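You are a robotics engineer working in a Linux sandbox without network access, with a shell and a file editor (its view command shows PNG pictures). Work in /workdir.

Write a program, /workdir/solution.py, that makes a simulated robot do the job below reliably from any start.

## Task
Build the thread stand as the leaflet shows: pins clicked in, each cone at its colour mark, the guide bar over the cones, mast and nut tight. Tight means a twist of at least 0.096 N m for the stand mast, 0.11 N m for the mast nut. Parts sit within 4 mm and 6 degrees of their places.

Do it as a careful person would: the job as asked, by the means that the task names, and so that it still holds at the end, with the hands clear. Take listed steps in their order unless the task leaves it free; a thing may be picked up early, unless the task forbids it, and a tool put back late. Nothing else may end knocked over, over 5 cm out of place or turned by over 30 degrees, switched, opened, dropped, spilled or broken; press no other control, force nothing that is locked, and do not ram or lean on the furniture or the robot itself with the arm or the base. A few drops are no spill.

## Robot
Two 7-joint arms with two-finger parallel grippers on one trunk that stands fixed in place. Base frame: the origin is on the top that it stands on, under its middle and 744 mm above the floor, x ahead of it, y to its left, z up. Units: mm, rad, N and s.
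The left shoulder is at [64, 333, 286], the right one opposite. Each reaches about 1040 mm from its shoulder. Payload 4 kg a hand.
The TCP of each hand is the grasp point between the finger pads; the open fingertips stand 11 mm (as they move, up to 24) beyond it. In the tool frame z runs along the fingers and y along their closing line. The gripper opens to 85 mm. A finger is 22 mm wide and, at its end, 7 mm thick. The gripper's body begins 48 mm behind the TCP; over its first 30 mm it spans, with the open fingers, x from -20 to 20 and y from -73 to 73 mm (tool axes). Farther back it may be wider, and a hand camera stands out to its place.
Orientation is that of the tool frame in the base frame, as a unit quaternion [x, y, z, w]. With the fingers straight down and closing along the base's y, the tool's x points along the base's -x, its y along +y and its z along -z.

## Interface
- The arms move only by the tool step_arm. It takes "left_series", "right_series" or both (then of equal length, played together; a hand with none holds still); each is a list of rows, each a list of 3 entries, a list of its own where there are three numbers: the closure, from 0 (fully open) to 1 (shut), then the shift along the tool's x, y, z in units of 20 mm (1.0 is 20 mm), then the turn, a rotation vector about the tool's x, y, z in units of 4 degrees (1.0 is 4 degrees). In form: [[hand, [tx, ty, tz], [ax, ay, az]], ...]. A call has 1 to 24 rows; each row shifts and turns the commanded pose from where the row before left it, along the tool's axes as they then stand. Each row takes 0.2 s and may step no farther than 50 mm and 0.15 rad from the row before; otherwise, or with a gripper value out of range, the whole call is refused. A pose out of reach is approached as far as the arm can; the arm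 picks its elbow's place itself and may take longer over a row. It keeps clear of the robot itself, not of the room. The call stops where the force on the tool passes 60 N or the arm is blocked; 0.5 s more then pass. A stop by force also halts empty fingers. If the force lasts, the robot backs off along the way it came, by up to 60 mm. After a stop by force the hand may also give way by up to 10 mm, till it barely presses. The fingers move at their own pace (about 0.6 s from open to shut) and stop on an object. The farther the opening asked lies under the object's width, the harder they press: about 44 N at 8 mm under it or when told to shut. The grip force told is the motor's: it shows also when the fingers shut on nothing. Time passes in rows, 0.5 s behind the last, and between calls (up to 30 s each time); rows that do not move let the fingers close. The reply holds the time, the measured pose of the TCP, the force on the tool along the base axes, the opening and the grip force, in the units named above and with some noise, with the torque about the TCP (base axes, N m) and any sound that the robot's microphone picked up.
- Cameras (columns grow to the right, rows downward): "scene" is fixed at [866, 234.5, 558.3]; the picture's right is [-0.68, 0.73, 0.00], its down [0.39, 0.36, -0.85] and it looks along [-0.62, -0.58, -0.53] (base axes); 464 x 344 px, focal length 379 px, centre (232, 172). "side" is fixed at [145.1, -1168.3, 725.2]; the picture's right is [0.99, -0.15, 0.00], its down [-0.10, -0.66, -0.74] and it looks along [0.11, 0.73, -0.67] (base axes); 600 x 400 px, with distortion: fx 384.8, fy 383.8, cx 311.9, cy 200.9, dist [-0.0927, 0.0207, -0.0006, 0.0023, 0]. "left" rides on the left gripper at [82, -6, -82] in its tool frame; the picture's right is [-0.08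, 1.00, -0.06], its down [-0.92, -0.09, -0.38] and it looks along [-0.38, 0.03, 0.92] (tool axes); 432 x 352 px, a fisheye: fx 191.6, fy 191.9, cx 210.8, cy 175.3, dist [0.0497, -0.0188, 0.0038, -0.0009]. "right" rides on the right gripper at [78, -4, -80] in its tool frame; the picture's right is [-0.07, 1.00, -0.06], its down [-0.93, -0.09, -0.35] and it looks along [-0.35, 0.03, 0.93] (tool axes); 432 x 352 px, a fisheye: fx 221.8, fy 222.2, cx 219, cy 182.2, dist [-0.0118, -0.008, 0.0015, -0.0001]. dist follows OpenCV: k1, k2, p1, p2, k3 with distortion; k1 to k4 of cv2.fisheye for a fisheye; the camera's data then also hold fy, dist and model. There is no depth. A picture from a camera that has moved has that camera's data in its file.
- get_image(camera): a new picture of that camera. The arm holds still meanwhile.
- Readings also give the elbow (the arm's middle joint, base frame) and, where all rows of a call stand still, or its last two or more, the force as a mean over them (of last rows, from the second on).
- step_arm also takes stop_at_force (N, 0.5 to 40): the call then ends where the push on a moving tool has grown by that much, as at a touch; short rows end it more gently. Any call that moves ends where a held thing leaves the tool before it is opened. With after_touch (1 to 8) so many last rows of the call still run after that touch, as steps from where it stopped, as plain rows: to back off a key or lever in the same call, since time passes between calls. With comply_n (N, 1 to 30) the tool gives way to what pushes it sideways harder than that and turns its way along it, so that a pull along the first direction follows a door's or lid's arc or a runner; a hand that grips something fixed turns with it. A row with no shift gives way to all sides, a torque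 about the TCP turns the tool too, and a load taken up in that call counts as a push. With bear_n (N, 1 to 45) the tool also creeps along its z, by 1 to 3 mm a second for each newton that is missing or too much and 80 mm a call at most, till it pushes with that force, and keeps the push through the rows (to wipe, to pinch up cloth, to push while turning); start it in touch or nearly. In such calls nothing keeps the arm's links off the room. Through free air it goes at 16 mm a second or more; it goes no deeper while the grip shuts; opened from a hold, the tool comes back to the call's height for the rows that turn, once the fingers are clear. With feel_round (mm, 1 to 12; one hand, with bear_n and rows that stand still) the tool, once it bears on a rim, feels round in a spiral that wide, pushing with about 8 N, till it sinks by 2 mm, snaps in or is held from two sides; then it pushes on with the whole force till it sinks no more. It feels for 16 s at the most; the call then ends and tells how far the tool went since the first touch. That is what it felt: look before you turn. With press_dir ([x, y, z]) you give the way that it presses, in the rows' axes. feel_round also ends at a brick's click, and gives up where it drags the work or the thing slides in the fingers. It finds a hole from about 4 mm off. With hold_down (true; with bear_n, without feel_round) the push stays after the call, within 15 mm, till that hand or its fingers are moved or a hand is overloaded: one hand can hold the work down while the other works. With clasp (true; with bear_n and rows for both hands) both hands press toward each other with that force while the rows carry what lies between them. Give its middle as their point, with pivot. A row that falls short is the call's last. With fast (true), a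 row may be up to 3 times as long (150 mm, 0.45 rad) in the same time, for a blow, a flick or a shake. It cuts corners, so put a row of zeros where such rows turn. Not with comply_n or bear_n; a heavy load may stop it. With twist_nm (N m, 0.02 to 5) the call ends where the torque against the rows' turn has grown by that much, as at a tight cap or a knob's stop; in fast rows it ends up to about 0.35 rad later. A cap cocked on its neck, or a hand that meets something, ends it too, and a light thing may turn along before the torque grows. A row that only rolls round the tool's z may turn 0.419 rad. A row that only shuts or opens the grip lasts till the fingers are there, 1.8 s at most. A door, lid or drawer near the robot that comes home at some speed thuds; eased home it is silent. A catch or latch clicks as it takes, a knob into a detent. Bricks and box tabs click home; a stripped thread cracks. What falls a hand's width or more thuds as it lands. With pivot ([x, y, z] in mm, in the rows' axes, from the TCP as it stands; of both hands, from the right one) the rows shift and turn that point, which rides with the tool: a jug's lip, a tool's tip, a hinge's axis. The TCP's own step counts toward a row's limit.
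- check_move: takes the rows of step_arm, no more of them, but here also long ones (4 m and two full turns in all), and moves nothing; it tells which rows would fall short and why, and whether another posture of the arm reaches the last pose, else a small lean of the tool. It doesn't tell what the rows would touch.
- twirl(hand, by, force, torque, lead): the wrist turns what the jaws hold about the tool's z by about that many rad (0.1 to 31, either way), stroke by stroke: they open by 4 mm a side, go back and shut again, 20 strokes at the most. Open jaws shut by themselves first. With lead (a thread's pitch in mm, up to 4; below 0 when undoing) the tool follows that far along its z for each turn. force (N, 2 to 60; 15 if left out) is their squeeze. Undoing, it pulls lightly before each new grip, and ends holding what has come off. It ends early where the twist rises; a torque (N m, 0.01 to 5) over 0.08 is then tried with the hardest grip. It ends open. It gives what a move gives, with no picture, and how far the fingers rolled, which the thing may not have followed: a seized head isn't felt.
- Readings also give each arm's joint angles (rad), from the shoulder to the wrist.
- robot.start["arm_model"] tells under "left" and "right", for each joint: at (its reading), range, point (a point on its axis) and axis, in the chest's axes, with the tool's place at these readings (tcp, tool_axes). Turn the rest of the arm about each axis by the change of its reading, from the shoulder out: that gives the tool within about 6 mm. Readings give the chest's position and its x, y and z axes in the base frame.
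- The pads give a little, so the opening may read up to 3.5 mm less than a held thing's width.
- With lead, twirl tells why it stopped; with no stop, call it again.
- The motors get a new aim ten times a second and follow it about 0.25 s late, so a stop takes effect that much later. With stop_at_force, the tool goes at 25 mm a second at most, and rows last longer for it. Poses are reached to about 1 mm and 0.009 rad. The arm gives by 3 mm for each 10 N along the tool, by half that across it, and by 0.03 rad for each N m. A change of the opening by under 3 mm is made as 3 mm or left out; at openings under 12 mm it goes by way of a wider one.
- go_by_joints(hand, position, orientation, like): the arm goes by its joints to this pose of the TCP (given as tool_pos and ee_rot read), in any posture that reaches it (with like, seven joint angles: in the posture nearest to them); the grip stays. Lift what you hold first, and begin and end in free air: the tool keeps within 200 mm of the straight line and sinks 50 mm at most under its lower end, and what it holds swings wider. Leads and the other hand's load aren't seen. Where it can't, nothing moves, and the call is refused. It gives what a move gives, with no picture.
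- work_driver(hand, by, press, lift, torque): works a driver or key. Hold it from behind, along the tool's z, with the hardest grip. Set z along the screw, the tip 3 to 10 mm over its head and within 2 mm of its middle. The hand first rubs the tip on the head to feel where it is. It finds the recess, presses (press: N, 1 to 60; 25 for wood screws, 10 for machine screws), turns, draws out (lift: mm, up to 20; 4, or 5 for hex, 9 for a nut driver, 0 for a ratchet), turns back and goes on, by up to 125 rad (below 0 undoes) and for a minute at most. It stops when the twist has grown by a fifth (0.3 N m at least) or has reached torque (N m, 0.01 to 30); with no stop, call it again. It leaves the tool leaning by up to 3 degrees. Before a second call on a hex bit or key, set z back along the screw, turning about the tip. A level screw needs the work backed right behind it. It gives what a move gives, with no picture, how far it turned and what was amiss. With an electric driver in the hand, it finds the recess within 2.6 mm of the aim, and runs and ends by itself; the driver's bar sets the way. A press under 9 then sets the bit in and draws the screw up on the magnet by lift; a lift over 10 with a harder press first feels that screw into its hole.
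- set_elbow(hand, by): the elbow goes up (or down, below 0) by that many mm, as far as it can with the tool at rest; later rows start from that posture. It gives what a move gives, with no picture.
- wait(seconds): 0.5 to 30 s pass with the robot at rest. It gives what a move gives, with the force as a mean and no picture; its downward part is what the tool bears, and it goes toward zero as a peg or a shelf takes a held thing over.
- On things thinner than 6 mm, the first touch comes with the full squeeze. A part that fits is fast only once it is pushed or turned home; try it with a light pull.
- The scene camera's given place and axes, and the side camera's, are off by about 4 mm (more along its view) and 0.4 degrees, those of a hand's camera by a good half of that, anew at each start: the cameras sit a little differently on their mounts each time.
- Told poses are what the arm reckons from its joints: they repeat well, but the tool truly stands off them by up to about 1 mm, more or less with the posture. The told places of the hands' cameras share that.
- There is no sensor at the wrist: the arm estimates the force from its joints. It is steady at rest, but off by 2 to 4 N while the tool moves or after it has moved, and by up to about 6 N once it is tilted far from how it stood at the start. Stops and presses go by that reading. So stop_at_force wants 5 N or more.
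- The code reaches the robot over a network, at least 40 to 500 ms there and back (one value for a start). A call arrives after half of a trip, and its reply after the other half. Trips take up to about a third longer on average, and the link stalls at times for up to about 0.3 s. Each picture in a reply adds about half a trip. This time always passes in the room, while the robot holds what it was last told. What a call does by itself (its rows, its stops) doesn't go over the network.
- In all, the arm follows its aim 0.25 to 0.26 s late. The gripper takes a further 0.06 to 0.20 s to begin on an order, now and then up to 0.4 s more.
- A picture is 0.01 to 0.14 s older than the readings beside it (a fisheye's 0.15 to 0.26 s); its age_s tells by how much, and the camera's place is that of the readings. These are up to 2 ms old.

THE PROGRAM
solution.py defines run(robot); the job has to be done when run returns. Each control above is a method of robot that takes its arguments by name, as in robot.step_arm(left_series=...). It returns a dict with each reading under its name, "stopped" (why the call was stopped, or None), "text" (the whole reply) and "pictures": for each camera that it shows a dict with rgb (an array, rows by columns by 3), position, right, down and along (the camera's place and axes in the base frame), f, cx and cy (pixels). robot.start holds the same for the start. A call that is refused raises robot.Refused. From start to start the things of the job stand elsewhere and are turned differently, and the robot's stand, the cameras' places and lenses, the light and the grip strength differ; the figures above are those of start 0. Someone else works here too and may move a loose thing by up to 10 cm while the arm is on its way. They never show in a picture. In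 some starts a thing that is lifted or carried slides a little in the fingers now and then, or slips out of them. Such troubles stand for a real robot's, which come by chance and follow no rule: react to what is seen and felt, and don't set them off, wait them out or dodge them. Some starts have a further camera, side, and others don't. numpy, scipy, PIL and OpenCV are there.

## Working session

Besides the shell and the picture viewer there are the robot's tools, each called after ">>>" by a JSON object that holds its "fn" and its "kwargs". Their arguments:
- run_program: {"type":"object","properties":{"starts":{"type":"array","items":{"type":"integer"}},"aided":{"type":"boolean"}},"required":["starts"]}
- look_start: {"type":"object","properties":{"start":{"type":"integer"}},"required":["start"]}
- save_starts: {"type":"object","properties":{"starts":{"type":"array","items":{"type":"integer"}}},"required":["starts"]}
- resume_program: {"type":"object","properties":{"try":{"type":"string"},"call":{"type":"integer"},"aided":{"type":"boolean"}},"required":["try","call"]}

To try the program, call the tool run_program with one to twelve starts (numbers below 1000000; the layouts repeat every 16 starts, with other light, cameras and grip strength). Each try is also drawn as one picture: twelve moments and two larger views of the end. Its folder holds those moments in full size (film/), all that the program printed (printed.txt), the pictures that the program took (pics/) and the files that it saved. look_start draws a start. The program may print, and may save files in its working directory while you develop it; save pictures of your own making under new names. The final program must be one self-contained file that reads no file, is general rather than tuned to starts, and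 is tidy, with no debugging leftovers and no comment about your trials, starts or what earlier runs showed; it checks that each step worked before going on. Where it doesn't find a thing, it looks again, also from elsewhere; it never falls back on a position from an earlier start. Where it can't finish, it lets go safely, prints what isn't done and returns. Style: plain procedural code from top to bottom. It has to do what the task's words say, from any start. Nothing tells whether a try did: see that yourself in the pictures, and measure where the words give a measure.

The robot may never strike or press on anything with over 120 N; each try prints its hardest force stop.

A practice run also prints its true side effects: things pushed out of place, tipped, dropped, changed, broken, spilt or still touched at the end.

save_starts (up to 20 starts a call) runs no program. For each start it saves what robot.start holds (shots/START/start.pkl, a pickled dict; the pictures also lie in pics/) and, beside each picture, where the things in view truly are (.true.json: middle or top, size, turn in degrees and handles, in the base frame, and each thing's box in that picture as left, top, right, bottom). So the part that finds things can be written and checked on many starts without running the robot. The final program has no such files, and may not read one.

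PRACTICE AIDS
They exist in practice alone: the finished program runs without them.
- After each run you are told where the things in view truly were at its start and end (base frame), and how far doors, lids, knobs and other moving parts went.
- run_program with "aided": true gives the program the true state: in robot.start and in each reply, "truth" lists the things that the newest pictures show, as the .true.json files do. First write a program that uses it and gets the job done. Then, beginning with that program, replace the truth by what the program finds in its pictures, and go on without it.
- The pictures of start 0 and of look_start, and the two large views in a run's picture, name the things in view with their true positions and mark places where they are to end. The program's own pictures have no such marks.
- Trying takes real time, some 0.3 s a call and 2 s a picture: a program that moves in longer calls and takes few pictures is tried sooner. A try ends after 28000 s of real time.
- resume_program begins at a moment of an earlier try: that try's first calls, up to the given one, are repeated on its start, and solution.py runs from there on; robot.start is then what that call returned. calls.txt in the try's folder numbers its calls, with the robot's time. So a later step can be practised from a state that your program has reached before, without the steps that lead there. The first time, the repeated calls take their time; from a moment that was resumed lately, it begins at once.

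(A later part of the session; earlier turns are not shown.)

```bash
cd /workdir; cmp solution.py final_031.py && cmp solution.py runs/031_start96/solution.py; ls runs/031_start104/pics | tail -4; tail -8 runs/031_start104/calls.txt; python - <<'EOF'
from PIL import Image, ImageDraw
import glob
A = Image.new("RGB", (4*400, 3*330)); B = Image.new("RGB", (4*432, 3*352))
for i, s in enumerate(range(96, 108)):
    f = Image.open(f"runs/031_start{s}/film.png").convert("RGB")
    a = f.crop((50, 600, 590, 1000)).resize((400, 296)); ImageDraw.Draw(a).text((4, 4), str(s), fill="red")
    last = Image.open(sorted(glob.glob(f"runs/031_start{s}/film/*.png"))[-1]).convert("RGB").resize((400, 330)); ImageDraw.Draw(last).text((4, 4), str(s), fill="red")
    A.paste(last, (i % 4 * 400, i // 4 * 330))
    p = Image.open(sorted(glob.glob(f"runs/031_start{s}/pics/*.png"))[-1]).convert("RGB"); ImageDraw.Draw(p).text((4, 4), str(s), fill="red")
    B.paste(p, (i % 4 * 432, i // 4 * 352))
A.save("dev/ends.png"); B.save("dev/lasts.png")
EOF
```

```text
970_left.json
970_left.png
972_left.json
972_left.png
905 1735.2 s twirl
906 1736.2 s step_arm
907 1737.3 s step_arm
908 1738.5 s step_arm
909 1739.0 s get_image
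910 1740.3 s step_arm
911 1740.7 s get_image
912 1742.3 s step_arm
```

View /workdir/dev/ends.png

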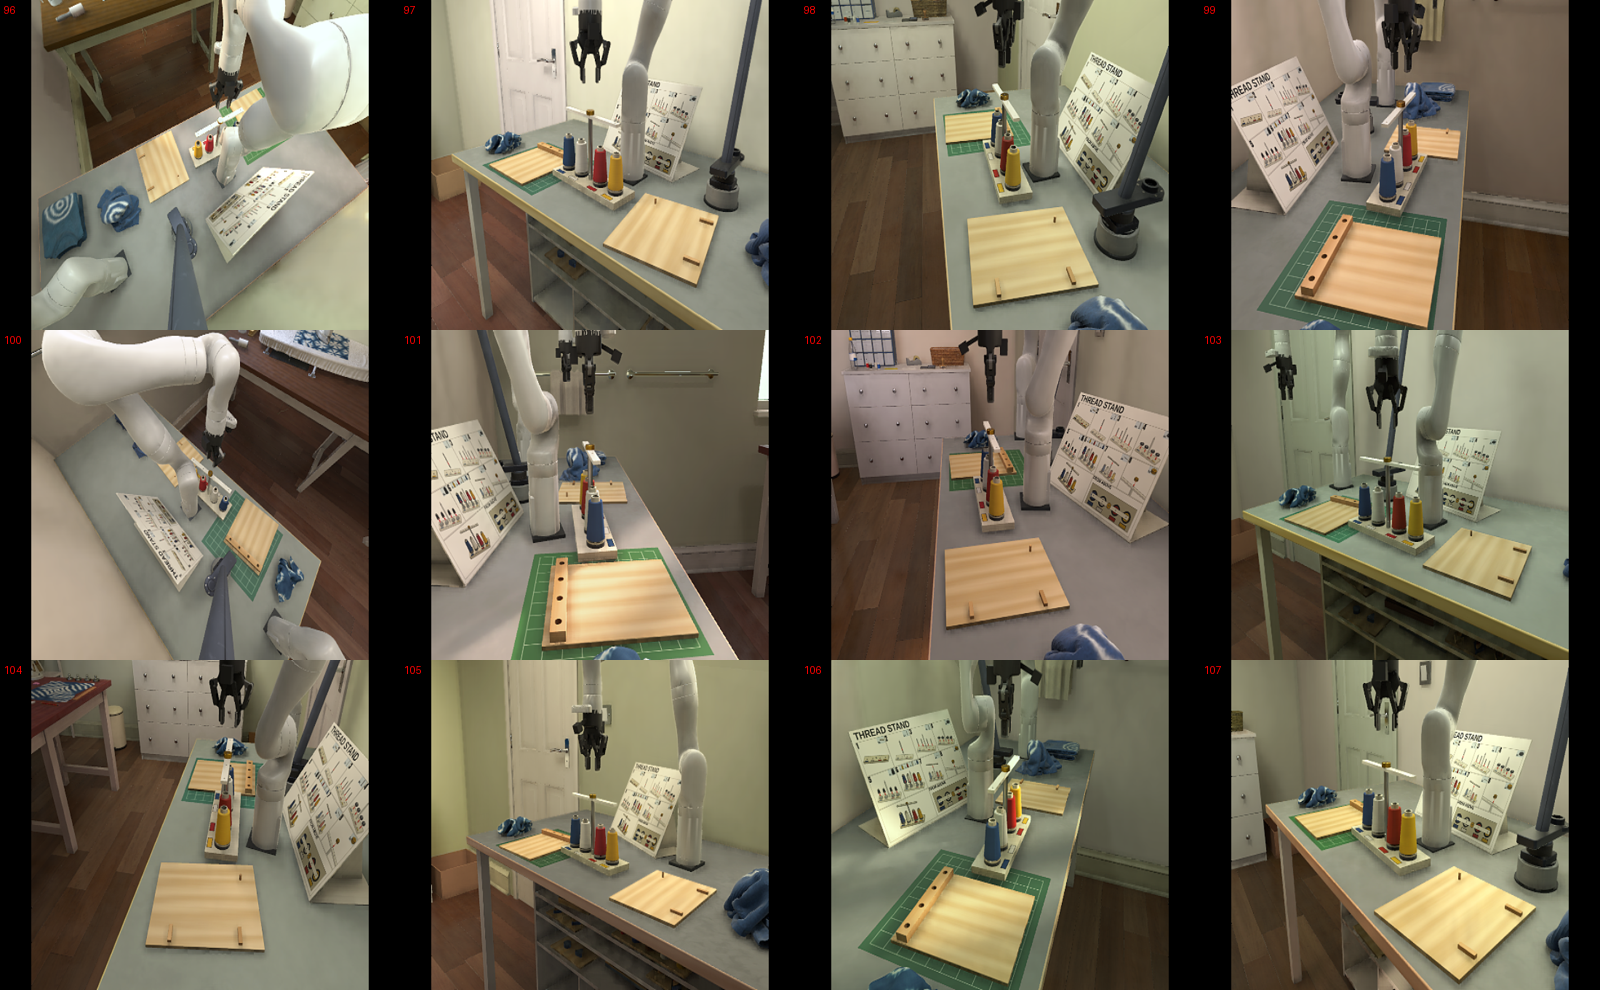

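View /workdir/dev/lasts.png

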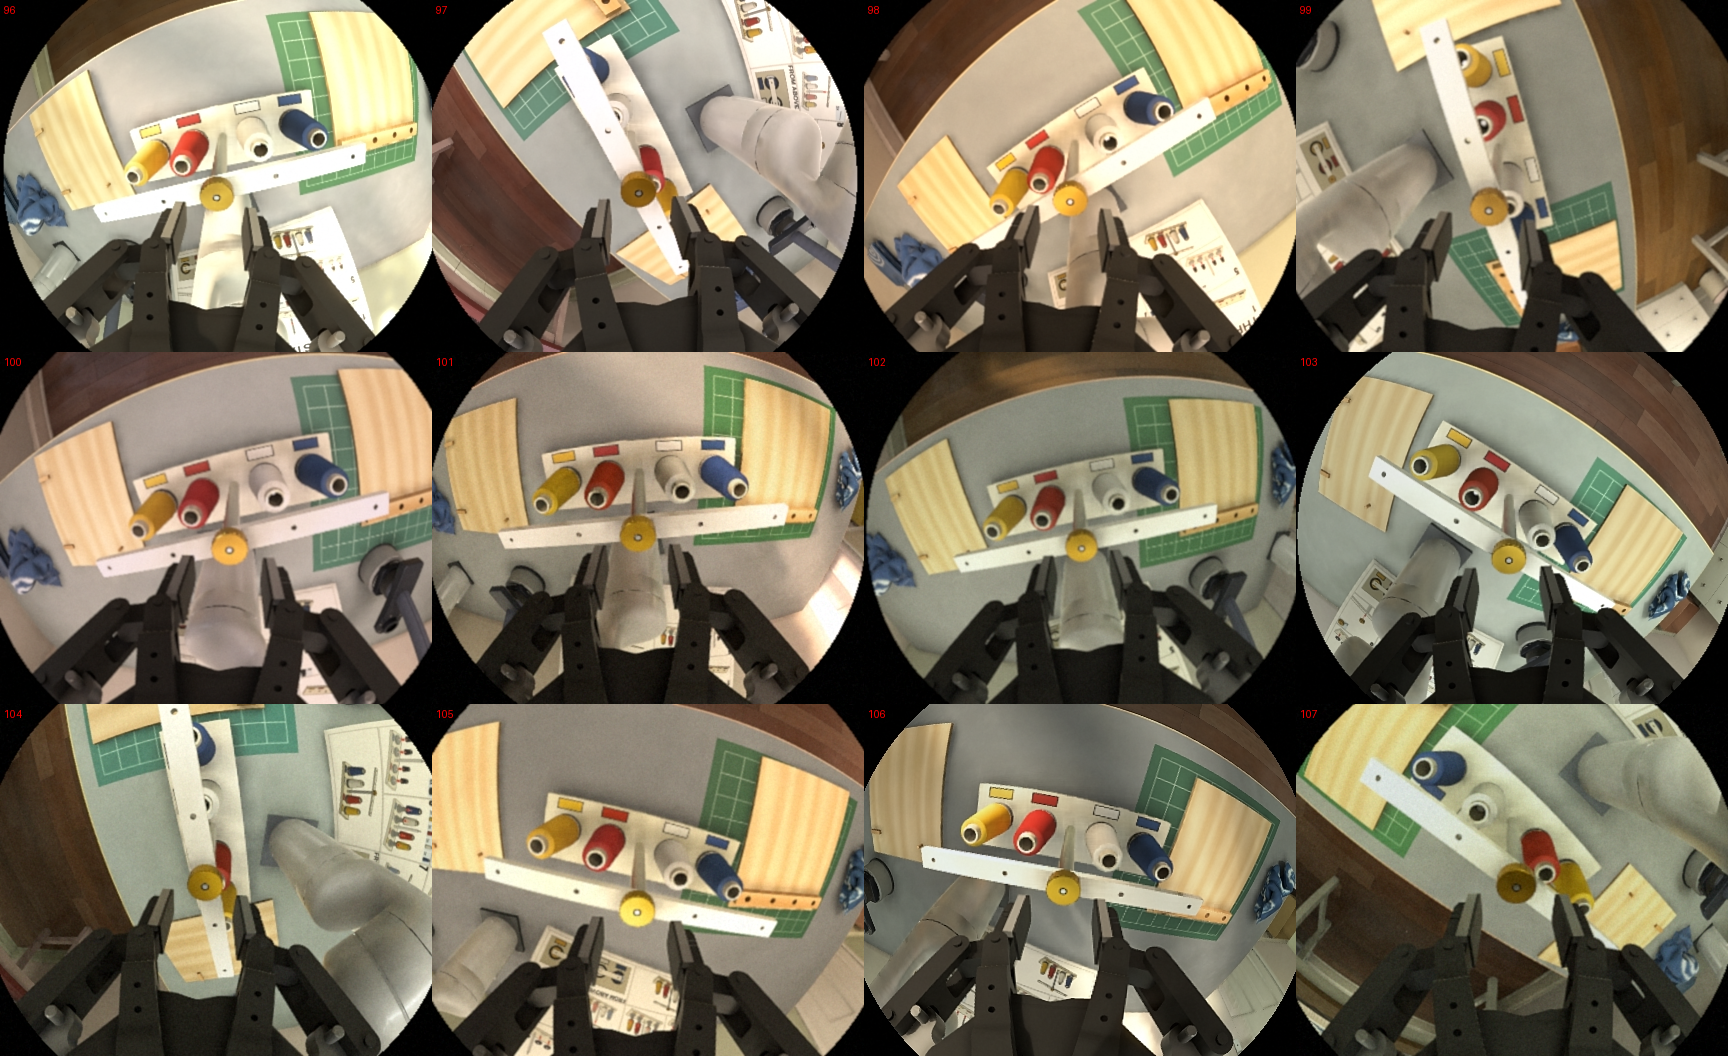

